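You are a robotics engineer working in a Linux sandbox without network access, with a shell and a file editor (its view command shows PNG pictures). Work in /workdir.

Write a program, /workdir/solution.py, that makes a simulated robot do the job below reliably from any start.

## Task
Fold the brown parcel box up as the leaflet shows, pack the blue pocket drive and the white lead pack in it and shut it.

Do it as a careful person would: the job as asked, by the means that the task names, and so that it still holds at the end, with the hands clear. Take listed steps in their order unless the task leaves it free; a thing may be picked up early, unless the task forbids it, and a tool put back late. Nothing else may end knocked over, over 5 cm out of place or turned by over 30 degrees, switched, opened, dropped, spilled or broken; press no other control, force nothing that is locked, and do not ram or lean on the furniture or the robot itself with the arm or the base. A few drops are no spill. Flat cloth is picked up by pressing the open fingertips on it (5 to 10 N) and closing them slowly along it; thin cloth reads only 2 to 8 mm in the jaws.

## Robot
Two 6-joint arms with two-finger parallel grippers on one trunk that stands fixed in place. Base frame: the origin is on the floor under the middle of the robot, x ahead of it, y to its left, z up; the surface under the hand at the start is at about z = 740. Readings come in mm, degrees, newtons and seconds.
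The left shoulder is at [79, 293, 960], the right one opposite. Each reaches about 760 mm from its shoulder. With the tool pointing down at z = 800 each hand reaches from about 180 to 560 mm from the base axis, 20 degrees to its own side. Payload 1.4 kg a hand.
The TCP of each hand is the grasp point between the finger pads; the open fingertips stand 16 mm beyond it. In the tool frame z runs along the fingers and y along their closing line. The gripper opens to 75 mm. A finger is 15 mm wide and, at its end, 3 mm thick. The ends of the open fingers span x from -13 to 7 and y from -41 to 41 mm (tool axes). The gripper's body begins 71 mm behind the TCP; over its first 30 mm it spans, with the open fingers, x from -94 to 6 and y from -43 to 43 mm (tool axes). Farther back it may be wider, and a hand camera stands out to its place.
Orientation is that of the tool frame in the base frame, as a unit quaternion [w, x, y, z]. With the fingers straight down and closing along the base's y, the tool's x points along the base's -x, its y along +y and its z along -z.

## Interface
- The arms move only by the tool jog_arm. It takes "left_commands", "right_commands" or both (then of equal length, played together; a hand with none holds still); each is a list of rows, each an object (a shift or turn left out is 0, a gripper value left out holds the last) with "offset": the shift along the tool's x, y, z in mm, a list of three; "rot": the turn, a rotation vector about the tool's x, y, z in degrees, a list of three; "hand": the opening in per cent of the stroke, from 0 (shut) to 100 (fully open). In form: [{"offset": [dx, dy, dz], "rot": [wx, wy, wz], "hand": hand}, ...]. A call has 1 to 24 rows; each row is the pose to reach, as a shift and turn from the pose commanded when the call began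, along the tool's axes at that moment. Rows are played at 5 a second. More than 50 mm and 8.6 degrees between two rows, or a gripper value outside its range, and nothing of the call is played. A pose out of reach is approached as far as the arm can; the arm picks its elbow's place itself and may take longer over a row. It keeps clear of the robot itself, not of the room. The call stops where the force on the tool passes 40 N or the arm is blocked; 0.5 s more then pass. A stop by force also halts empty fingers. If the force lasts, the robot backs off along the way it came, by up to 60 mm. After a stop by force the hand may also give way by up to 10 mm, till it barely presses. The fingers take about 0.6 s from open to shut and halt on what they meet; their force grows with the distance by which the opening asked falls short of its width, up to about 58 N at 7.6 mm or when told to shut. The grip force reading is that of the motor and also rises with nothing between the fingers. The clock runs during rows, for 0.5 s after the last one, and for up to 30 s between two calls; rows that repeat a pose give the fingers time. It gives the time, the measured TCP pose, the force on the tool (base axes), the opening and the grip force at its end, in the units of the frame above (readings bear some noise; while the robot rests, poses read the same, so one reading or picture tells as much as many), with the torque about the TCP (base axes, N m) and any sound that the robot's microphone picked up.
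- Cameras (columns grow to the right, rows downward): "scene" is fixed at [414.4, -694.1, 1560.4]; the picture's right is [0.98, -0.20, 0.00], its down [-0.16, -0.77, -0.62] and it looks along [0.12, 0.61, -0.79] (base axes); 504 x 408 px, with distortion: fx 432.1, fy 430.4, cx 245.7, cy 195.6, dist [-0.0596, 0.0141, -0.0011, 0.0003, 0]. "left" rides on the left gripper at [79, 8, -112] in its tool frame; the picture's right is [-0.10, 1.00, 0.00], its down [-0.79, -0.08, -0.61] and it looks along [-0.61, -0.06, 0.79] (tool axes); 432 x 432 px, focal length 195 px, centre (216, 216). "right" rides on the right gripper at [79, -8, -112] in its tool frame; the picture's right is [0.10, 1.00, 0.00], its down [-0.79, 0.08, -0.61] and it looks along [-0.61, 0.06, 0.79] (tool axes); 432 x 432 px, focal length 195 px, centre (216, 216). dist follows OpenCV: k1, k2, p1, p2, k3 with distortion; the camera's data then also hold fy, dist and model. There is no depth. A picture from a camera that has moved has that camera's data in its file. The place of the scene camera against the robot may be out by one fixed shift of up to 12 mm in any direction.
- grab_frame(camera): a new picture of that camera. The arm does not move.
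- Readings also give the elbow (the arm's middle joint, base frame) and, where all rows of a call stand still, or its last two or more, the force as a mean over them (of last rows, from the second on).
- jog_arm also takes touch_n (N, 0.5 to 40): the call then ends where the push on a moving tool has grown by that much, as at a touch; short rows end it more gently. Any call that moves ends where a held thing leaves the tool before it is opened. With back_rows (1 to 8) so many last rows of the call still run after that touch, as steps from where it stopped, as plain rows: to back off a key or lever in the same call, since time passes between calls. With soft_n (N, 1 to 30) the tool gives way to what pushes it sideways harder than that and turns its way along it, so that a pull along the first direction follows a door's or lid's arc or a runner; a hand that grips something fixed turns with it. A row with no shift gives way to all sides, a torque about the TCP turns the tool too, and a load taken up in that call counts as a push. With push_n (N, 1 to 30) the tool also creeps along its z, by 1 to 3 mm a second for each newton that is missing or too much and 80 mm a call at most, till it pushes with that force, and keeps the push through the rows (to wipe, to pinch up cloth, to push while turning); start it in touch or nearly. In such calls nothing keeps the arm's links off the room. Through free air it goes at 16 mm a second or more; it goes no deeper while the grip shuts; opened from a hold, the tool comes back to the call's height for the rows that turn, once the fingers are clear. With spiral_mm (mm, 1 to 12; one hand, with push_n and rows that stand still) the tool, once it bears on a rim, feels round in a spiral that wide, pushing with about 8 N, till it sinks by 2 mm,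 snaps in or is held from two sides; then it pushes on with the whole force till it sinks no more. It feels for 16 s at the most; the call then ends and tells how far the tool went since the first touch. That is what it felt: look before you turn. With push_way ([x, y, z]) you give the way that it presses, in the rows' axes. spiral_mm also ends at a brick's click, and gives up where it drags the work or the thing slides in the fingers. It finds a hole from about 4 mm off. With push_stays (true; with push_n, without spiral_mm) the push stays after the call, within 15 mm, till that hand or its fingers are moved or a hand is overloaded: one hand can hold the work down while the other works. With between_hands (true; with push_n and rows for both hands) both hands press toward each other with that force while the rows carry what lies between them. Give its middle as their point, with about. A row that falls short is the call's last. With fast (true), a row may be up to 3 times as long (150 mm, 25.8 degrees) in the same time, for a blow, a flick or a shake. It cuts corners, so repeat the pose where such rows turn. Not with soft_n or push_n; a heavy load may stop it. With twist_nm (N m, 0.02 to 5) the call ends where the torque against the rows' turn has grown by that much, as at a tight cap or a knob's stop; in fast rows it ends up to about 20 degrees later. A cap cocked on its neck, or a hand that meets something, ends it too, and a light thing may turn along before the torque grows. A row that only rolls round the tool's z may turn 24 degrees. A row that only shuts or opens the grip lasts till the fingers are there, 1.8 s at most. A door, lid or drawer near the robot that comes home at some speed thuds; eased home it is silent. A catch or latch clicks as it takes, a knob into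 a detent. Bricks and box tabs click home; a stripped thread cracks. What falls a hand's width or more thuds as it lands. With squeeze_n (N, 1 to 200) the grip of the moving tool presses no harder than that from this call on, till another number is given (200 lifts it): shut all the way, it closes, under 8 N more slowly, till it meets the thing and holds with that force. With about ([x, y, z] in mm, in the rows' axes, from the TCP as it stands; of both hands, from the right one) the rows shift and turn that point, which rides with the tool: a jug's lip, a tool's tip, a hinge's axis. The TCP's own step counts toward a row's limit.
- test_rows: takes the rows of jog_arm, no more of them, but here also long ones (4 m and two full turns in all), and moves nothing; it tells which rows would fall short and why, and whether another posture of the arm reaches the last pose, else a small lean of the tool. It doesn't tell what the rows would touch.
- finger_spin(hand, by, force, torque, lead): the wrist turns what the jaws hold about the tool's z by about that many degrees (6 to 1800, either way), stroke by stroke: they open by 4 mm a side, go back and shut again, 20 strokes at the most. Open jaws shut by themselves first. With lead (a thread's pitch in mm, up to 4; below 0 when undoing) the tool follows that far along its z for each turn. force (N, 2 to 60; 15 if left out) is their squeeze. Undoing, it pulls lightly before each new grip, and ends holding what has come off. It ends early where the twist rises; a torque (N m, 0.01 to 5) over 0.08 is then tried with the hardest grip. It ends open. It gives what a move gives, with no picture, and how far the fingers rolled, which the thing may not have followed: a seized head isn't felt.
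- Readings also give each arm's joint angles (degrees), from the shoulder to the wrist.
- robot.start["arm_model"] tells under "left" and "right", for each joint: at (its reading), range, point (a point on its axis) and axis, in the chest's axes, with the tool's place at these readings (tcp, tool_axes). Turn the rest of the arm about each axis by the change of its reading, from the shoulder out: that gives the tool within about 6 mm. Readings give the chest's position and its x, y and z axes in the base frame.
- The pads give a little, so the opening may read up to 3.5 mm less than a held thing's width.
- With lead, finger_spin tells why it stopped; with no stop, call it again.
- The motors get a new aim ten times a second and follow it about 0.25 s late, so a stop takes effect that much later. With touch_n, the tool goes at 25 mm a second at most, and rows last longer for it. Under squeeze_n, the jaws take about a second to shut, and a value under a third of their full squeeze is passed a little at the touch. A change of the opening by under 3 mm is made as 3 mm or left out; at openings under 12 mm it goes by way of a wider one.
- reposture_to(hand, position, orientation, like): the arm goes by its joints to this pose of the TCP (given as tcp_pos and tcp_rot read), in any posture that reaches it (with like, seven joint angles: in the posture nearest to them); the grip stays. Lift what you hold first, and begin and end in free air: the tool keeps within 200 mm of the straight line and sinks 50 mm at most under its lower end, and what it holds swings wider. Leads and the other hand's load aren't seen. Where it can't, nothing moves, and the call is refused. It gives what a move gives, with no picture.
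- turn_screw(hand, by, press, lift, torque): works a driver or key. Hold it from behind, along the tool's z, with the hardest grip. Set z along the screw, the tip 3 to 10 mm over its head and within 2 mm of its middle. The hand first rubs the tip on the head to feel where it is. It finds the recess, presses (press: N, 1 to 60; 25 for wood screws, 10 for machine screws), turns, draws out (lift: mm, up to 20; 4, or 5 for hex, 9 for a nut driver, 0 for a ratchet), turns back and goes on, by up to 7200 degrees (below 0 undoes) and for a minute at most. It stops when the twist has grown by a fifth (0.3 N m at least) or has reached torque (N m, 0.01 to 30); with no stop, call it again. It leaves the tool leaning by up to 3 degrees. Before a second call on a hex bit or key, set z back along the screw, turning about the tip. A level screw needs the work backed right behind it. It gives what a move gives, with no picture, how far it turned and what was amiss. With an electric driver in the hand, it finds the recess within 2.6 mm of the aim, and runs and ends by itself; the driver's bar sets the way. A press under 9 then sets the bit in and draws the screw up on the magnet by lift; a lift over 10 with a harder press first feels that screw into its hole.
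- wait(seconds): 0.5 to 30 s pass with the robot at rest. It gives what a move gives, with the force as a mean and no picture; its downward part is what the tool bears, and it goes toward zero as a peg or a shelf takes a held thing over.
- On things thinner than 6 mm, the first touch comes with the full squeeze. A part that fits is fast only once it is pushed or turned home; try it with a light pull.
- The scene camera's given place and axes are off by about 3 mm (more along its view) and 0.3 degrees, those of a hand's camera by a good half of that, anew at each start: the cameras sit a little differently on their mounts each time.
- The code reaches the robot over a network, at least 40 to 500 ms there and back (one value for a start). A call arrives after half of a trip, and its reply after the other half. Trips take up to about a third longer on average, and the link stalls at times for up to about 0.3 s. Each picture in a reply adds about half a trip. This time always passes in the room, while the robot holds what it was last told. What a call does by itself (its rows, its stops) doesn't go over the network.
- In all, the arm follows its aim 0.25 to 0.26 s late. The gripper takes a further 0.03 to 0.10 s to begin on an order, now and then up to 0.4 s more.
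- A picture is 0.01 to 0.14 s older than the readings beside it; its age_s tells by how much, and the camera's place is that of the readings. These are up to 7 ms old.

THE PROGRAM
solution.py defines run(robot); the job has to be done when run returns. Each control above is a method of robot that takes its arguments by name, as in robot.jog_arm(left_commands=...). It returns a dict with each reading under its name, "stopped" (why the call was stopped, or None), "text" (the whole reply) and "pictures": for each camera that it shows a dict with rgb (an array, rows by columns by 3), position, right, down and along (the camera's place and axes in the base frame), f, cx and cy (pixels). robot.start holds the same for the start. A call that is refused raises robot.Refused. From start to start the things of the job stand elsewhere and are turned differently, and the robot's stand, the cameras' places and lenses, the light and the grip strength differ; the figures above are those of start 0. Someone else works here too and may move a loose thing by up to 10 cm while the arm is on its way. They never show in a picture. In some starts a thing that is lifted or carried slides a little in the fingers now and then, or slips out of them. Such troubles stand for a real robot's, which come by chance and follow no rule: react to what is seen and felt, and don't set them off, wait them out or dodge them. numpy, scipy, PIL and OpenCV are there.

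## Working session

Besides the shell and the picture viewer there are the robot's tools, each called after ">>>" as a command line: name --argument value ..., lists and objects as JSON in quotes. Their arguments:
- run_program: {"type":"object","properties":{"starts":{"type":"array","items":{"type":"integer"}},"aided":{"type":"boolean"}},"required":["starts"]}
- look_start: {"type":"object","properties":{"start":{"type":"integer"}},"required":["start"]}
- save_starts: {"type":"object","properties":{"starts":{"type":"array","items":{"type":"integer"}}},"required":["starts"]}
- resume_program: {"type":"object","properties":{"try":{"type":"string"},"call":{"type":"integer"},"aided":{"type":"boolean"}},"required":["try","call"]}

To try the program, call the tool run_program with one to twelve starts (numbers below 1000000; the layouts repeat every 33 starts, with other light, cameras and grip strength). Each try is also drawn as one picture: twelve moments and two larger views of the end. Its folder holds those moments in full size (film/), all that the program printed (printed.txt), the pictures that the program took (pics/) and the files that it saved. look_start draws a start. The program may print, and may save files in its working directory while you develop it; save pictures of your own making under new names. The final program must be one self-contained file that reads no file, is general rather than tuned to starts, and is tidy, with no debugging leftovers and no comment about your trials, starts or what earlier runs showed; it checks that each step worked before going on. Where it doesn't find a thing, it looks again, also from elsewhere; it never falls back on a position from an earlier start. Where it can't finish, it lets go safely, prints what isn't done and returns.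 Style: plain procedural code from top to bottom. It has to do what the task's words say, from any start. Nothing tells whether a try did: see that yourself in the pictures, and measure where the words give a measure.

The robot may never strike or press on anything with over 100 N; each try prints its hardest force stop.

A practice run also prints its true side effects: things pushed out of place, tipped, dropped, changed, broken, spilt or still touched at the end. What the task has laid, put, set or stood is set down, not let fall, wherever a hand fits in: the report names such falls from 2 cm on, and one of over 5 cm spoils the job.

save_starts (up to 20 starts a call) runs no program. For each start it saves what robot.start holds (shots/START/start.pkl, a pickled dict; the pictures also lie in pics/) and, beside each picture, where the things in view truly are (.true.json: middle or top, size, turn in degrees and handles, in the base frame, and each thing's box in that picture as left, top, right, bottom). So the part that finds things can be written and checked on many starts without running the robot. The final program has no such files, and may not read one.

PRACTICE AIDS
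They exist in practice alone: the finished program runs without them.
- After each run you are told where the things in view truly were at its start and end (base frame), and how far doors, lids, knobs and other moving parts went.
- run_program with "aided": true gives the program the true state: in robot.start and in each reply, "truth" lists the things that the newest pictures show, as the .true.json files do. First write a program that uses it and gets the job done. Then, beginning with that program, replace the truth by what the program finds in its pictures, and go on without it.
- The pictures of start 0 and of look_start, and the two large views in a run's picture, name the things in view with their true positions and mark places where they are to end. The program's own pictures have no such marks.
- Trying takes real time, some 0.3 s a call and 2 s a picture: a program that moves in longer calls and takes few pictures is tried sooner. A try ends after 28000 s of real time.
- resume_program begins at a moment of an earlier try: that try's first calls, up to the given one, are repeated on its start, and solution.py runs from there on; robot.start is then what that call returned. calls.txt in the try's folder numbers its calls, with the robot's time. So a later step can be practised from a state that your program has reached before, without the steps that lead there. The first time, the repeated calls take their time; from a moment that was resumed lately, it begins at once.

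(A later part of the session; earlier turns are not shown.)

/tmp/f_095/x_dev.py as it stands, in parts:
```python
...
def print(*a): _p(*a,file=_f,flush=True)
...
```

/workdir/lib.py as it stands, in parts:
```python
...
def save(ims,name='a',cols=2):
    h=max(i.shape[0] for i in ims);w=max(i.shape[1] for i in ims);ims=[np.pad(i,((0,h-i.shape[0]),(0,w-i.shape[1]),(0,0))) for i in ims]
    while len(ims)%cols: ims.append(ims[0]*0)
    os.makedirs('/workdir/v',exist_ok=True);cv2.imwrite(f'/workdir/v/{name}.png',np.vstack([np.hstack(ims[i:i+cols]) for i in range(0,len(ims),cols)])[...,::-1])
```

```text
truly, at the start (base frame, mm): brown parcel box middle [483.0, -44.0, 741.0], turned -172.0 degrees; blue pocket drive middle [561.0, 262.0, 748.0], turned -153.0 degrees; brown parcel box inside top [484.0, -45.0, 743.0], turned -172.0 degrees; white lead pack middle [374.0, 235.0, 750.0], turned -160.0 degrees; brown parcel box right lid wing middle [414.0, -265.0, 741.0], turned to 0.0 degrees (shut 90.0, open 0.0); brown parcel box lid flap middle [525.0, -344.0, 741.0], turned to 0.0 degrees (shut 90.0, open 0.0); brown parcel box right back ear middle [390.0, -163.0, 741.0], turned to 0.0 degrees (shut 90.0, open 0.0); brown parcel box lid middle [512.0, -249.0, 741.0], turned to 0.0 degrees (shut 90.0, open 0.0); brown parcel box back wall middle [498.0, -149.0, 741.0], turned to -0.0 degrees (shut 90.0, open 0.0); brown parcel box left lid wing middle [609.0, -239.0, 741.0], turned to 0.0 degrees (shut 90.0, open 0.0); brown parcel box right side middle [376.0, -58.0, 741.0], turned to 0.0 degrees (shut 90.0, open 0.0)
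truly, at the end (base frame, mm): brown parcel box back wall middle [385.0, -169.0, 766.0], turned to 87.4 degrees (shut 90.0, open 0.0); brown parcel box lid middle [392.0, -94.0, 791.0], turned to 92.0 degrees (shut 90.0, open 0.0); brown parcel box right side middle [309.0, -79.0, 766.0], turned to 89.8 degrees (shut 90.0, open 0.0); brown parcel box left side middle [477.0, -95.0, 766.0], turned to 89.4 degrees (shut 90.0, open 0.0); brown parcel box wall top middle [400.0, -9.0, 791.0], turned to 87.3 degrees (shut 90.0, open 0.0); brown parcel box front wall middle [401.0, -6.0, 766.0], turned to 89.4 degrees (shut 90.0, open 0.0); brown parcel box inner wall middle [400.0, -13.0, 767.0], turned to 91.9 degrees (shut 90.0, open 0.0); brown parcel box lid flap middle [400.0, -17.0, 772.0], turned to 87.5 degrees (shut 90.0, open 0.0)
truly, parts that move: brown parcel box right lid wing turns from 90 (shut) to 0 (open) degrees: 0 at the start, 0 to 128.1 on the way, 92.1 at the end; brown parcel box lid flap turns from 90 (shut) to 0 (open) degrees: 0 at the start, 0 to 135.6 on the way, 87.5 at the end; brown parcel box right back ear turns from 90 (shut) to 0 (open) degrees: 0 at the start, -1.2 to 170.3 on the way, 89.4 at the end; brown parcel box lid turns from 90 (shut) to 0 (open) degrees: 0 at the start, -0.6 to 92.1 on the way, 92 at the end; brown parcel box back wall turns from 90 (shut) to 0 (open) degrees: -0 at the start, -0.5 to 90.5 on the way, 87.4 at the end; brown parcel box left lid wing turns from 90 (shut) to 0 (open) degrees: 0 at the start, 0 to 127.5 on the way, 90.9 at the end; brown parcel box right side turns from 90 (shut) to 0 (open) degrees: 0 at the start, 0 to 133.8 on the way, 89.8 at the end; brown parcel box inner wall turns from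 90 (shut) to 0 (open) degrees: 0 at the start, -0.1 to 110.4 on the way, 91.9 at the end
The box is folded, packed and shut.

start 173: the program ran to its end; ended at 1260 s after 595 calls; force stops 2, the hardest at 50 N; side effects: none; picture: runs/095_start173/film.png
truly, at the start (base frame, mm): brown parcel box middle [466.0, -115.0, 741.0], turned -4.0 degrees; blue pocket drive middle [597.0, 238.0, 748.0], turned -138.0 degrees; brown parcel box inside top [467.0, -113.0, 743.0], turned -4.0 degrees; white lead pack middle [364.0, 299.0, 750.0], turned -27.0 degrees; brown parcel box left front ear middle [351.0, -215.0, 741.0], turned to -0.0 degrees (shut 90.0, open 0.0); brown parcel box inner wall middle [456.0, -276.0, 741.0], turned to 0.0 degrees (shut 90.0, open 0.0); brown parcel box wall top middle [457.0, -249.0, 741.0], turned to -0.0 degrees (shut 90.0, open 0.0); brown parcel box front wall middle [459.0, -221.0, 741.0], turned to -0.0 degrees (shut 90.0, open 0.0); brown parcel box left side middle [358.0, -107.0, 741.0], turned to 0.0 degrees (shut 90.0, open 0.0); brown parcel box right front ear middle [567.0, -229.0, 741.0], turned to -0.0 degrees (shut 90.0, open 0.0)
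truly, at the end (base frame, mm): brown parcel box wall top middle [378.0, -177.0, 791.0], turned to 89.6 degrees (shut 90.0, open 0.0); brown parcel box front wall middle [378.0, -180.0, 766.0], turned to 89.4 degrees (shut 90.0, open 0.0); brown parcel box inner wall middle [378.0, -173.0, 766.0], turned to 89.6 degrees (shut 90.0, open 0.0); brown parcel box lid flap middle [377.0, -169.0, 770.0], turned to 87.8 degrees (shut 90.0, open 0.0); brown parcel box left side middle [287.0, -106.0, 766.0], turned to 89.9 degrees (shut 90.0, open 0.0); brown parcel box left lid wing middle [292.0, -102.0, 771.0], turned to 90.5 degrees (shut 90.0, open 0.0); brown parcel box lid middle [370.0, -92.0, 790.0], turned to 92.0 degrees (shut 90.0, open 0.0); brown parcel box right side middle [455.0, -91.0, 766.0], turned to 89.4 degrees (shut 90.0, open 0.0); brown parcel box back wall middle [363.0, -16.0, 766.0], turned to 88.1 degrees (shut 90.0, open 0.0)
truly, parts that move: brown parcel box left front ear turns from 90 (shut) to 0 (open) degrees: -0 at the start, -1.1 to 169.4 on the way, 89.6 at the end; brown parcel box inner wall turns from 90 (shut) to 0 (open) degrees: 0 at the start, 0 to 110.2 on the way, 89.6 at the end; brown parcel box wall top turns from 90 (shut) to 0 (open) degrees: -0 at the start, -0 to 95.9 on the way, 89.6 at the end; brown parcel box front wall turns from 90 (shut) to 0 (open) degrees: -0 at the start, -0 to 94.5 on the way, 89.4 at the end; brown parcel box left side turns from 90 (shut) to 0 (open) degrees: 0 at the start, 0 to 130.2 on the way, 89.9 at the end; brown parcel box right front ear turns from 90 (shut) to 0 (open) degrees: -0 at the start, -2.2 to 172 on the way, 89.6 at the end; brown parcel box lid flap turns from 90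 (shut) to 0 (open) degrees: 0 at the start, 0 to 135.1 on the way, 87.8 at the end; brown parcel box left lid wing turns from 90 (shut) to 0 (open) degrees: 0 at the start, 0 to 144 on the way, 90.5 at the end
Folding the side+: stopped in row 16 (right hand): the force on the tool passed its limit at 40 N (the readings are from after the stop); the commanded pose is now the measured one.
Locking the front wall: stopped in row 14 (right hand): the force on the tool passed its limit at 50 N (the readings are from after the stop); the commanded pose is now the measured one.
The box is folded, packed and shut.

start 174: the program ran to its end; ended at 1085 s after 541 calls; force stops 1, the hardest at 40 N; side effects: none; picture: runs/095_start174/film.png
truly, at the start (base frame, mm): brown parcel box middle [359.0, -65.0, 741.0], turned 160.0 degrees; blue pocket drive middle [517.0, 286.0, 748.0], turned 154.0 degrees; brown parcel box inside top [358.0, -67.0, 743.0], turned 160.0 degrees; white lead pack middle [339.0, 220.0, 750.0], turned 83.0 degrees; brown parcel box right side middle [257.0, -28.0, 741.0], turned to 0.0 degrees (shut 90.0, open 0.0); brown parcel box right back ear middle [221.0, -128.0, 741.0], turned to 0.0 degrees (shut 90.0, open 0.0); brown parcel box back wall middle [323.0, -165.0, 741.0], turned to -0.0 degrees (shut 90.0, open 0.0); brown parcel box right front ear middle [294.0, 73.0, 741.0], turned to -0.0 degrees (shut 90.0, open 0.0); brown parcel box right lid wing middle [195.0, -229.0, 741.0], turned to 0.0 degrees (shut 90.0, open 0.0); brown parcel box front wall middle [395.0, 35.0, 741.0], turned to -0.0 degrees (shut 90.0, open 0.0); brown parcel box lid middle [289.0, -260.0, 741.0], turned to 0.0 degrees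 (shut 90.0, open 0.0); brown parcel box wall top middle [405.0, 61.0, 741.0], turned to -0.0 degrees (shut 90.0, open 0.0); brown parcel box left side middle [461.0, -102.0, 741.0], turned to 0.0 degrees (shut 90.0, open 0.0); brown parcel box left back ear middle [425.0, -201.0, 741.0], turned to 0.0 degrees (shut 90.0, open 0.0); brown parcel box inner wall middle [414.0, 87.0, 741.0], turned to 0.0 degrees (shut 90.0, open 0.0); brown parcel box left lid wing middle [380.0, -296.0, 741.0], turned to 0.0 degrees (shut 90.0, open 0.0)
truly, at the end (base frame, mm): brown parcel box back wall middle [371.0, -168.0, 766.0], turned to 87.5 degrees (shut 90.0, open 0.0); brown parcel box lid middle [378.0, -93.0, 790.0], turned to 92.7 degrees (shut 90.0, open 0.0); brown parcel box right lid wing middle [299.0, -82.0, 771.0], turned to 90.5 degrees (shut 90.0, open 0.0); brown parcel box right side middle [295.0, -77.0, 766.0], turned to 90.0 degrees (shut 90.0, open 0.0); brown parcel box left side middle [463.0, -94.0, 766.0], turned to 89.4 degrees (shut 90.0, open 0.0); brown parcel box wall top middle [386.0, -8.0, 791.0], turned to 87.5 degrees (shut 90.0, open 0.0); brown parcel box front wall middle [387.0, -4.0, 766.0], turned to 89.4 degrees (shut 90.0, open 0.0); ring binder middle [731.0, 375.0, 899.0], turned -90.0 degrees; ring binder middle [728.0, 460.0, 899.0], turned -90.0 degrees; brown parcel box lid flap middle [386.0, -16.0, 770.0], turned to 87.0 degrees (shut 90.0, open 0.0)
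truly, parts that move: brown parcel box right side turns from 90 (shut) to 0 (open) degrees: 0 at the start, 0 to 126.2 on the way, 90 at the end; brown parcel box right back ear turns from 90 (shut) to 0 (open) degrees: 0 at the start, -2.7 to 170.6 on the way, 90.6 at the end; brown parcel box back wall turns from 90 (shut) to 0 (open) degrees: -0 at the start, -0.4 to 90.6 on the way, 87.5 at the end; brown parcel box right front ear turns from 90 (shut) to 0 (open) degrees: -0 at the start, -2.5 to 171.7 on the way, 89.6 at the end; brown parcel box right lid wing turns from 90 (shut) to 0 (open) degrees: 0 at the start, 0 to 136.5 on the way, 90.5 at the end; brown parcel box front wall turns from 90 (shut) to 0 (open) degrees: -0 at the start, -0 to 92.9 on the way, 89.4 at the end; brown parcel box lid turns from 90 (shut) to 0 (open) degrees: 0 at the start, -0.6 to 92.7 on the way, 92.7 at the end; brown parcel box wall top turns from 90 (shut) to 0 (open) degrees: -0 at the start, -0.1 to 93.3 on the way, 87.5 at the end
Folding the side-: stopped in row 12 (right hand): the force on the tool passed its limit at 40 N (the readings are from after the stop); the commanded pose is now the measured one.
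The box is folded, packed and shut.

start 175: the program ran to its end; ended at 1106 s after 549 calls; force stops 5, the hardest at 51 N; side effects: none; picture: runs/095_start175/film.png
truly, at the start (base frame, mm): brown parcel box middle [363.0, -204.0, 741.0], turned -156.0 degrees; blue pocket drive middle [548.0, 67.0, 748.0], turned -38.0 degrees; brown parcel box inside top [364.0, -206.0, 743.0], turned -156.0 degrees; white lead pack middle [427.0, 190.0, 750.0], turned -90.0 degrees; brown parcel box front wall middle [320.0, -107.0, 741.0], turned to -0.0 degrees (shut 90.0, open 0.0); brown parcel box right front ear middle [221.0, -150.0, 741.0], turned to -0.0 degrees (shut 90.0, open 0.0); brown parcel box wall top middle [309.0, -81.0, 741.0], turned to -0.0 degrees (shut 90.0, open 0.0); brown parcel box right side middle [264.0, -248.0, 741.0], turned to 0.0 degrees (shut 90.0, open 0.0); brown parcel box inner wall middle [298.0, -56.0, 741.0], turned to 0.0 degrees (shut 90.0, open 0.0); brown parcel box left front ear middle [419.0, -62.0, 741.0], turned to -0.0 degrees (shut 90.0, open 0.0); brown parcel box left side middle [463.0, -160.0, 741.0], turned to 0.0 degrees (shut 90.0, open 0.0); brown parcel box back wall middle [406.0, -301.0, 741.0], turned to -0.0 degrees (shut 90.0, open 0.0); brown parcel box right back ear middle [307.0, -345.0, 741.0], turned to 0.0 degrees (shut 90.0, open 0.0); brown parcel box left back ear middle [505.0, -257.0, 741.0], turned to 0.0 degrees (shut 90.0, open 0.0); brown parcel box lid middle [447.0, -394.0, 741.0], turned to 0.0 degrees (shut 90.0, open 0.0); brown parcel box right lid wing middle [359.0, -436.0, 741.0], turned to 0.0 degrees (shut 90.0, open 0.0)
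truly, at the end (base frame, mm): brown parcel box back wall middle [374.0, -184.0, 766.0], turned to 87.5 degrees (shut 90.0, open 0.0); brown parcel box lid middle [383.0, -109.0, 790.0], turned to 92.8 degrees (shut 90.0, open 0.0); brown parcel box right lid wing middle [305.0, -96.0, 771.0], turned to 90.7 degrees (shut 90.0, open 0.0); brown parcel box right side middle [300.0, -91.0, 766.0], turned to 90.0 degrees (shut 90.0, open 0.0); brown parcel box left side middle [467.0, -112.0, 766.0], turned to 89.4 degrees (shut 90.0, open 0.0); brown parcel box wall top middle [393.0, -24.0, 791.0], turned to 88.0 degrees (shut 90.0, open 0.0); brown parcel box front wall middle [394.0, -20.0, 766.0], turned to 89.4 degrees (shut 90.0, open 0.0)
truly, parts that move: brown parcel box front wall turns from 90 (shut) to 0 (open) degrees: -0 at the start, -0 to 93.5 on the way, 89.4 at the end; brown parcel box right front ear turns from 90 (shut) to 0 (open) degrees: -0 at the start, -1.3 to 171.3 on the way, 89.6 at the end; brown parcel box wall top turns from 90 (shut) to 0 (open) degrees: -0 at the start, -0.1 to 92.8 on the way, 88 at the end; brown parcel box right side turns from 90 (shut) to 0 (open) degrees: 0 at the start, 0 to 133 on the way, 90 at the end; brown parcel box inner wall turns from 90 (shut) to 0 (open) degrees: 0 at the start, -0.1 to 108.4 on the way, 91.2 at the end; brown parcel box left front ear turns from 90 (shut) to 0 (open) degrees: -0 at the start, -1.3 to 172 on the way, 89.6 at the end; brown parcel box left side turns from 90 (shut) to 0 (open) degrees: 0 at the start, 0 to 125.1 on the way, 89.4 at the end; brown parcel box back wall turns from 90 (shut) to 0 (open) degrees: -0 at the start, -0.4 to 90.6 on the way, 87.5 at the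 end
Folding the side-: stopped in row 16 (right hand): the force on the tool passed its limit at 40 N (the readings are from after the stop); the commanded pose is now the measured one.
Folding the side-: stopped in row 7 (right hand): the force on the tool passed its limit at 40 N (the readings are from after the stop); the commanded pose is now the measured one.
The box is folded, packed and shut.

start 176: the program ran to its end; ended at 979 s after 494 calls; force stops 0; side effects: none; picture: runs/095_start176/film.png
truly, at the start (base frame, mm): brown parcel box middle [446.0, -127.0, 741.0], turned 169.0 degrees; blue pocket drive middle [652.0, 153.0, 748.0], turned -128.0 degrees; brown parcel box inside top [445.0, -129.0, 743.0], turned 169.0 degrees; white lead pack middle [486.0, 143.0, 750.0], turned -146.0 degrees; brown parcel box lid flap middle [387.0, -425.0, 741.0], turned to 0.0 degrees (shut 90.0, open 0.0); brown parcel box right lid wing middle [308.0, -315.0, 741.0], turned to 0.0 degrees (shut 90.0, open 0.0); brown parcel box lid middle [405.0, -331.0, 741.0], turned to 0.0 degrees (shut 90.0, open 0.0); brown parcel box right back ear middle [319.0, -210.0, 741.0], turned to 0.0 degrees (shut 90.0, open 0.0); brown parcel box left lid wing middle [501.0, -353.0, 741.0], turned to 0.0 degrees (shut 90.0, open 0.0); brown parcel box back wall middle [425.0, -232.0, 741.0], turned to -0.0 degrees (shut 90.0, open 0.0); brown parcel box left back ear middle [532.0, -252.0, 741.0], turned to 0.0 degrees (shut 90.0, open 0.0); brown parcel box right side middle [339.0, -106.0, 741.0], turned to 0.0 degrees (shut 90.0, open 0.0)
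truly, at the end (base frame, mm): brown parcel box back wall middle [369.0, -188.0, 766.0], turned to 87.4 degrees (shut 90.0, open 0.0); brown parcel box lid middle [376.0, -113.0, 791.0], turned to 92.0 degrees (shut 90.0, open 0.0); brown parcel box right lid wing middle [297.0, -102.0, 772.0], turned to 89.6 degrees (shut 90.0, open 0.0); brown parcel box right side middle [292.0, -98.0, 766.0], turned to 89.6 degrees (shut 90.0, open 0.0); brown parcel box left side middle [460.0, -114.0, 766.0], turned to 89.3 degrees (shut 90.0, open 0.0); brown parcel box lid flap middle [383.0, -36.0, 772.0], turned to 87.6 degrees (shut 90.0, open 0.0); brown parcel box wall top middle [383.0, -28.0, 791.0], turned to 86.6 degrees (shut 90.0, open 0.0)
truly, parts that move: brown parcel box lid flap turns from 90 (shut) to 0 (open) degrees: 0 at the start, 0 to 137.5 on the way, 87.6 at the end; brown parcel box right lid wing turns from 90 (shut) to 0 (open) degrees: 0 at the start, 0 to 135.2 on the way, 89.6 at the end; brown parcel box lid turns from 90 (shut) to 0 (open) degrees: 0 at the start, -0.5 to 92 on the way, 92 at the end; brown parcel box right back ear turns from 90 (shut) to 0 (open) degrees: 0 at the start, -1.2 to 172 on the way, 89.8 at the end; brown parcel box left lid wing turns from 90 (shut) to 0 (open) degrees: 0 at the start, 0 to 135 on the way, 91.3 at the end; brown parcel box back wall turns from 90 (shut) to 0 (open) degrees: -0 at the start, -0.2 to 90.5 on the way, 87.4 at the end; brown parcel box left back ear turns from 90 (shut) to 0 (open) degrees: 0 at the start, -2 to 172 on the way, 89.7 at the end; brown parcel box right side turns from 90 (shut) to 0 (open) degrees: 0 at the start, 0 to 134.5 on the way, 89.6 at the end
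The box is folded, packed and shut.

start 198: the program ran to its end; ended at 1075 s after 540 calls; force stops 1, the hardest at 40 N; side effects: none; picture: runs/095_start198/film.png
truly, at the start (base frame, mm): brown parcel box middle [527.0, -114.0, 741.0], turned 167.0 degrees; blue pocket drive middle [673.0, 95.0, 748.0], turned -155.0 degrees; brown parcel box inside top [527.0, -115.0, 743.0], turned 167.0 degrees; white lead pack middle [490.0, 202.0, 750.0], turned -130.0 degrees; brown parcel box right side middle [421.0, -90.0, 741.0], turned to 0.0 degrees (shut 90.0, open 0.0); brown parcel box right back ear middle [398.0, -193.0, 741.0], turned to 0.0 degrees (shut 90.0, open 0.0); brown parcel box right front ear middle [445.0, 15.0, 741.0], turned to -0.0 degrees (shut 90.0, open 0.0); brown parcel box right lid wing middle [385.0, -297.0, 741.0], turned to 0.0 degrees (shut 90.0, open 0.0); brown parcel box back wall middle [504.0, -217.0, 741.0], turned to -0.0 degrees (shut 90.0, open 0.0); brown parcel box front wall middle [550.0, -10.0, 741.0], turned to -0.0 degrees (shut 90.0, open 0.0); brown parcel box lid middle [482.0, -316.0, 741.0], turned to 0.0 degrees (shut 90.0, open 0.0); brown parcel box wall top middle [556.0, 17.0, 741.0], turned to -0.0 degrees (shut 90.0, open 0.0); brown parcel box inner wall middle [562.0, 44.0, 741.0], turned to 0.0 degrees (shut 90.0, open 0.0); brown parcel box left side middle [633.0, -137.0, 741.0], turned to 0.0 degrees (shut 90.0, open 0.0); brown parcel box left back ear middle [610.0, -240.0, 741.0], turned to 0.0 degrees (shut 90.0, open 0.0); brown parcel box lid flap middle [460.0, -410.0, 741.0], turned to 0.0 degrees (shut 90.0, open 0.0)
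truly, at the end (base frame, mm): brown parcel box back wall middle [376.0, -170.0, 766.0], turned to 87.4 degrees (shut 90.0, open 0.0); brown parcel box lid middle [379.0, -95.0, 792.0], turned to 91.3 degrees (shut 90.0, open 0.0); brown parcel box right side middle [295.0, -84.0, 766.0], turned to 89.9 degrees (shut 90.0, open 0.0); brown parcel box left side middle [463.0, -91.0, 766.0], turned to 89.2 degrees (shut 90.0, open 0.0); brown parcel box wall top middle [382.0, -9.0, 791.0], turned to 86.7 degrees (shut 90.0, open 0.0); brown parcel box front wall middle [382.0, -6.0, 766.0], turned to 89.4 degrees (shut 90.0, open 0.0); brown parcel box lid flap middle [382.0, -18.0, 774.0], turned to 88.2 degrees (shut 90.0, open 0.0)
truly, parts that move: brown parcel box right side turns from 90 (shut) to 0 (open) degrees: 0 at the start, 0 to 130 on the way, 89.9 at the end; brown parcel box right back ear turns from 90 (shut) to 0 (open) degrees: 0 at the start, -2.2 to 171.2 on the way, 90.4 at the end; brown parcel box right front ear turns from 90 (shut) to 0 (open) degrees: -0 at the start, -2 to 172 on the way, 89.6 at the end; brown parcel box right lid wing turns from 90 (shut) to 0 (open) degrees: 0 at the start, 0 to 137.6 on the way, 97.1 at the end; brown parcel box back wall turns from 90 (shut) to 0 (open) degrees: -0 at the start, -0.3 to 90.5 on the way, 87.4 at the end; brown parcel box front wall turns from 90 (shut) to 0 (open) degrees: -0 at the start, -0 to 92.8 on the way, 89.4 at the end; brown parcel box lid turns from 90 (shut) to 0 (open) degrees: 0 at the start, -0.3 to 91.3 on the way, 91.3 at the end; brown parcel box wall top turns from 90 (shut) to 0 (open) degrees: -0 at the start, -0.1 to 93.2 on the way, 86.7 at the end
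Folding the side-: stopped in row 16 (right hand): the force on the tool passed its limit at 40 N (the readings are from after the stop); the commanded pose is now the measured one.
The box is folded, packed and shut.
```

```bash
cd /workdir; ls runs/095_start166/film runs/095_start166; python3 - <<'E'
from PIL import Image, ImageDraw
import glob
ss=[166,167,168,169,170,171,172,173,174,175,176,198]
W,H=504,408
M=Image.new('RGB',(4*W,3*H))
for k,s in enumerate(ss):
    f=sorted(glob.glob(f'runs/095_start{s}/film/11_*.png'))[0]
    im=Image.open(f).convert('RGB').resize((W,H)); ImageDraw.Draw(im).text((5,5),str(s),fill=(255,255,0))
    M.paste(im,((k%4)*W,(k//4)*H))
M.save('/tmp/end095.png')
for s in ss: print(s, sorted(glob.glob(f'runs/095_start{s}/pics/*.png'))[-6:])
E
```

```text
runs/095_start166:
calls.txt
film
film.png
pics
printed.txt
solution.py

runs/095_start166/film:
00_0s.png
01_35s.png
02_91s.png
03_134s.png
04_212s.png
05_302s.png
06_477s.png
07_661s.png
08_816s.png
09_959s.png
10_1182s.png
11_1363s.png
166 ['runs/095_start166/pics/645_left.png', 'runs/095_start166/pics/647_left.png', 'runs/095_start166/pics/649_right.png', 'runs/095_start166/pics/658_right.png', 'runs/095_start166/pics/675_left.png', 'runs/095_start166/pics/677_right.png']
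167 ['runs/095_start167/pics/560_left.png', 'runs/095_start167/pics/561_left.png', 'runs/095_start167/pics/563_left.png', 'runs/095_start167/pics/565_right.png', 'runs/095_start167/pics/581_left.png', 'runs/095_start167/pics/583_right.png']
168 ['runs/095_start168/pics/653_left.png', 'runs/095_start168/pics/655_left.png', 'runs/095_start168/pics/657_right.png', 'runs/095_start168/pics/659_left.png', 'runs/095_start168/pics/675_right.png', 'runs/095_start168/pics/677_left.png']
169 ['runs/095_start169/pics/546_left.png', 'runs/095_start169/pics/548_left.png', 'runs/095_start169/pics/550_left.png', 'runs/095_start169/pics/552_right.png', 'runs/095_start169/pics/568_left.png', 'runs/095_start169/pics/570_right.png']
170 ['runs/095_start170/pics/514_left.png', 'runs/095_start170/pics/516_left.png', 'runs/095_start170/pics/518_left.png', 'runs/095_start170/pics/520_right.png', 'runs/095_start170/pics/536_left.png', 'runs/095_start170/pics/538_right.png']
171 ['runs/095_start171/pics/600_left.png', 'runs/095_start171/pics/604_right.png', 'runs/095_start171/pics/606_left.png', 'runs/095_start171/pics/608_right.png', 'runs/095_start171/pics/624_left.png', 'runs/095_start171/pics/626_right.png']
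172 ['runs/095_start172/pics/545_left.png', 'runs/095_start172/pics/547_left.png', 'runs/095_start172/pics/549_right.png', 'runs/095_start172/pics/558_right.png', 'runs/095_start172/pics/575_left.png', 'runs/095_start172/pics/577_right.png']
173 ['runs/095_start173/pics/626_left.png', 'runs/095_start173/pics/628_left.png', 'runs/095_start173/pics/630_right.png', 'runs/095_start173/pics/632_left.png', 'runs/095_start173/pics/648_right.png', 'runs/095_start173/pics/650_left.png']
174 ['runs/095_start174/pics/564_left.png', 'runs/095_start174/pics/566_left.png', 'runs/095_start174/pics/568_right.png', 'runs/095_start174/pics/577_right.png', 'runs/095_start174/pics/594_left.png', 'runs/095_start174/pics/596_right.png']
175 ['runs/095_start175/pics/569_left.png', 'runs/095_start175/pics/572_left.png', 'runs/095_start175/pics/574_right.png', 'runs/095_start175/pics/583_right.png', 'runs/095_start175/pics/600_left.png', 'runs/095_start175/pics/602_right.png']
176 ['runs/095_start176/pics/514_left.png', 'runs/095_start176/pics/516_left.png', 'runs/095_start176/pics/518_right.png', 'runs/095_start176/pics/527_right.png', 'runs/095_start176/pics/544_left.png', 'runs/095_start176/pics/546_right.png']
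198 ['runs/095_start198/pics/571_left.png', 'runs/095_start198/pics/572_left.png', 'runs/095_start198/pics/574_left.png', 'runs/095_start198/pics/576_right.png', 'runs/095_start198/pics/592_left.png', 'runs/095_start198/pics/594_right.png']
```

View /tmp/end095.png

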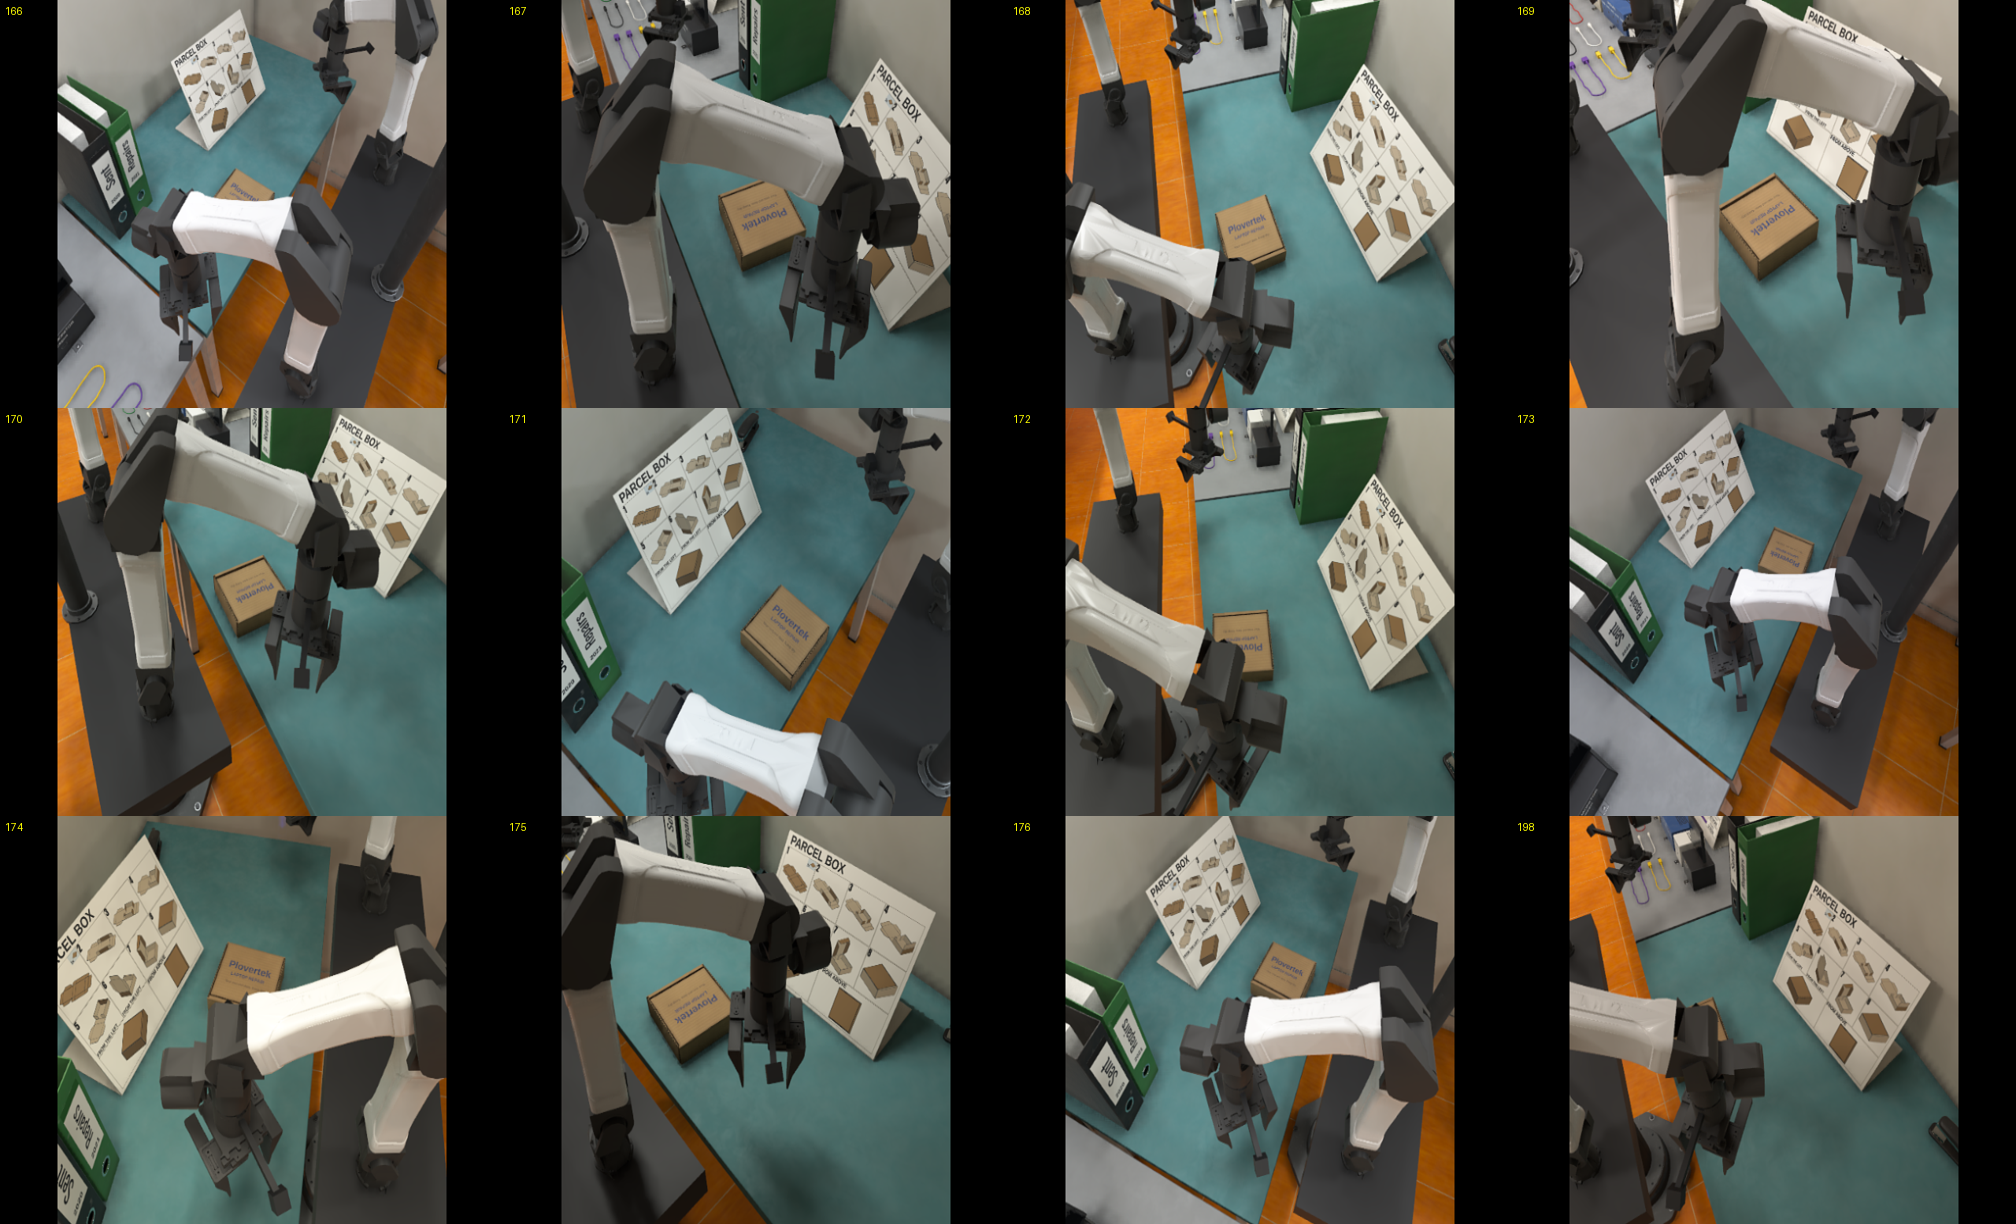

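```bash
cd /workdir; python3 - <<'E'
from PIL import Image, ImageDraw
import glob, numpy as np, cv2
ss=[166,167,168,169,170,171,172,173,174,175,176,198]
W=330
M=Image.new('RGB',(6*W,4*W))
for k,s in enumerate(ss):
    fs=sorted(glob.glob(f'runs/095_start{s}/pics/*.png'))
    def blue(f):
        a=np.asarray(Image.open(f).convert('RGB')).astype(int)
        return ((a[...,2]>a[...,1]+25)&(a[...,2]>a[...,0]+40)).sum()
    cand=[f for f in fs[-9:-2] if blue(f)>150]
    for j,f in enumerate([cand[-1] if cand else fs[-4], fs[-2]]):
        im=Image.open(f).convert('RGB').crop((36,36,396,396)).resize((W,W)); ImageDraw.Draw(im).text((5,5),f'{s} {f.split("/")[-1]}',fill=(255,255,0))
        M.paste(im,(((k%3)*2+j)*W,(k//3)*W))
M.save('/tmp/hand095.png')
E
cat runs/095_start169/printed.txt; grep -n "left the tool" -B3 -A25 runs/095_start169/calls.txt | cut -c1-160 | head -50
```

```text
Folding the side-: stopped in row 4 (right hand): the force on the tool passed its limit at 40 N (the readings are from after the stop); the commanded pose is now the measured one.
Locking the front wall: stopped in row 15 (left hand): the force on the tool passed its limit at 43 N (the readings are from after the stop); the commanded pose is now the measured one.
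Packing the pocket drive: stopped in row 7 (left hand): the held thing left the tool; the commanded pose is now the measured one.
The box is folded, packed and shut.
```

View /tmp/hand095.png

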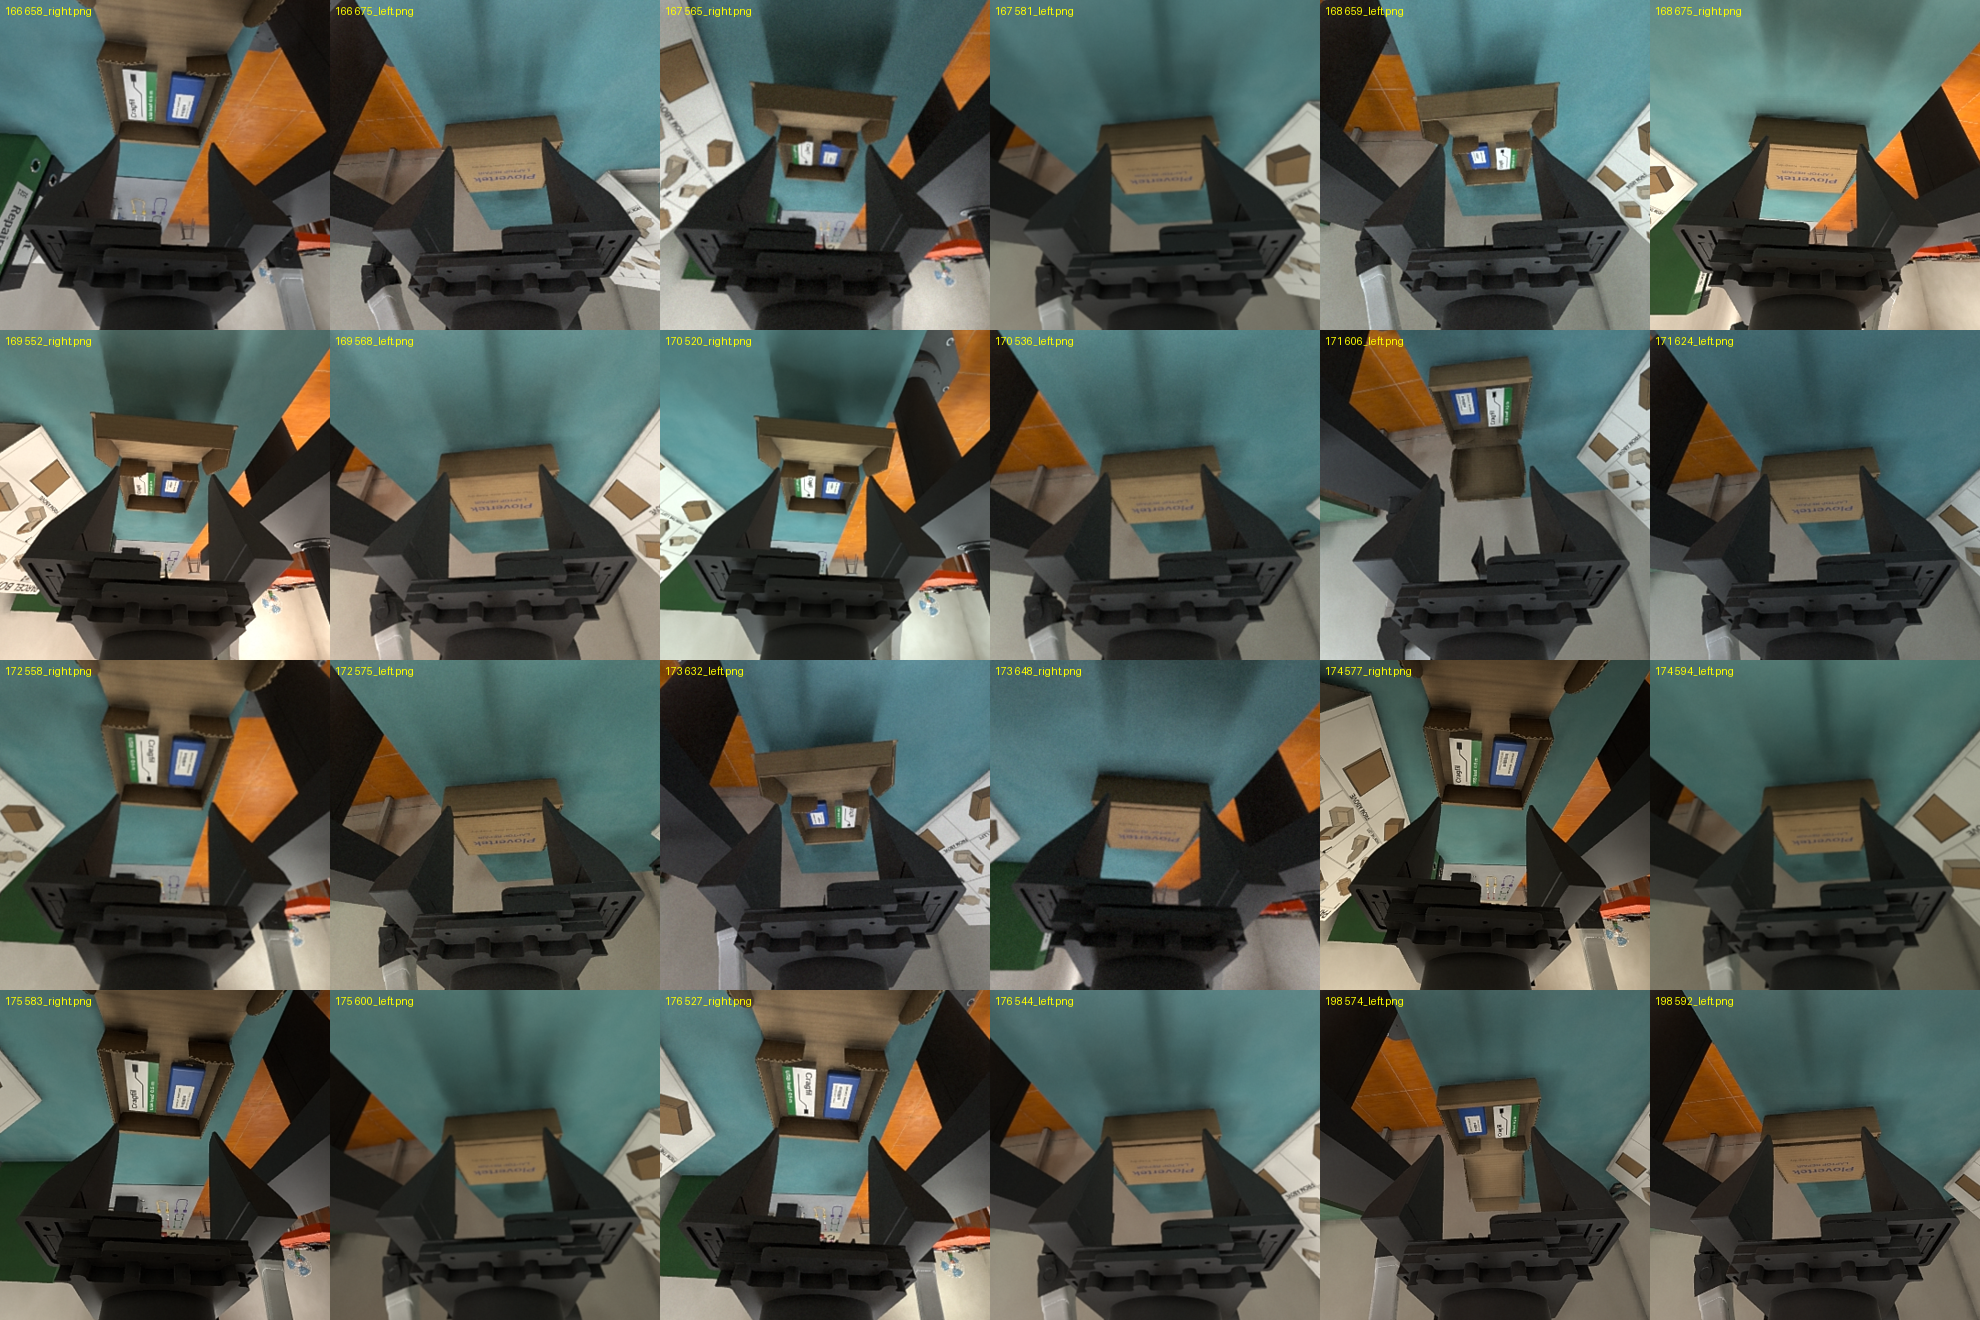

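```bash
cd /workdir; cmp solution.py /tmp/final_095.py && echo same; sed -n 1,40p solution.py | cut -c1-130; grep -n "#" solution.py | cut -c1-150 | head -50; grep -n -i "trial run\|practice\|debug\|earlier\|start [0-9]\|todo" solution.py | head; grep -n "print(" solution.py
```

```text
same
"""Folds a parcel box from its flat blank, packs the drive and the lead pack in it and shuts it."""
import re
from contextlib import suppress

import cv2
import numpy as np
from scipy.optimize import least_squares
from scipy.spatial.transform import Rotation

X, Y, Z = np.eye(3)
NONE = np.zeros(3)
HANDS = ('left', 'right')
SIDE = {'left': 1.0, 'right': -1.0}
TABLE = 740.0
TIP = 16.0
OPEN = 75.0

# What is known during a run: the robot, its last reply, the commanded poses, the fitted arms, the things.
S = {}


class Failed(Exception):
    """A step that did not work."""


# ---------------------------------------------------------------- geometry

def sin(degrees):
    return np.sin(np.radians(degrees))


def cos(degrees):
    return np.cos(np.radians(degrees))


def bearing(y, x):
    return np.degrees(np.arctan2(y, x))


def wrapped(degrees):
18:# What is known during a run: the robot, its last reply, the commanded poses, the fitted arms, the things.
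26:# ---------------------------------------------------------------- geometry
129:# ---------------------------------------------------------------- the arms
139:# What is fitted for each arm: joint offsets, shift and tilt of its mount, turn and shift of its camera.
143:# Degrees for each N m: what a joint bends unread, and what its motor yields; then its play in degrees.
222:        # A hard push turns the commanded hand far toward the stand, where the robot would not let it go.
240:# ---------------------------------------------------------------- the things
242:# The blank in its own frame: x across, y from the front wall to the lid, z up from the table.
356:# ---------------------------------------------------------------- seeing
555:# ---------------------------------------------------------------- moving
732:# ---------------------------------------------------------------- looking
927:    # Seen from afar one pixel spans much of the table, so the rim of each view's mask does not count.
981:# ---------------------------------------------------------------- where the box has to lie
1168:# ---------------------------------------------------------------- folding
1170:# Creases that one hand folds alone: a point on it, the bearing of its panel, the panel's length, where to look from.
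1737:# ---------------------------------------------------------------- the items
1981:# ---------------------------------------------------------------- the job
727:            print(f'{what}: {trouble}.')
2043:            print(f'Stopped: {trouble}. Not done:', ', '.join(left.__name__.replace('_', ' ') for left in STEPS[k:]))
2046:        print('The box is folded, packed and shut.')
```

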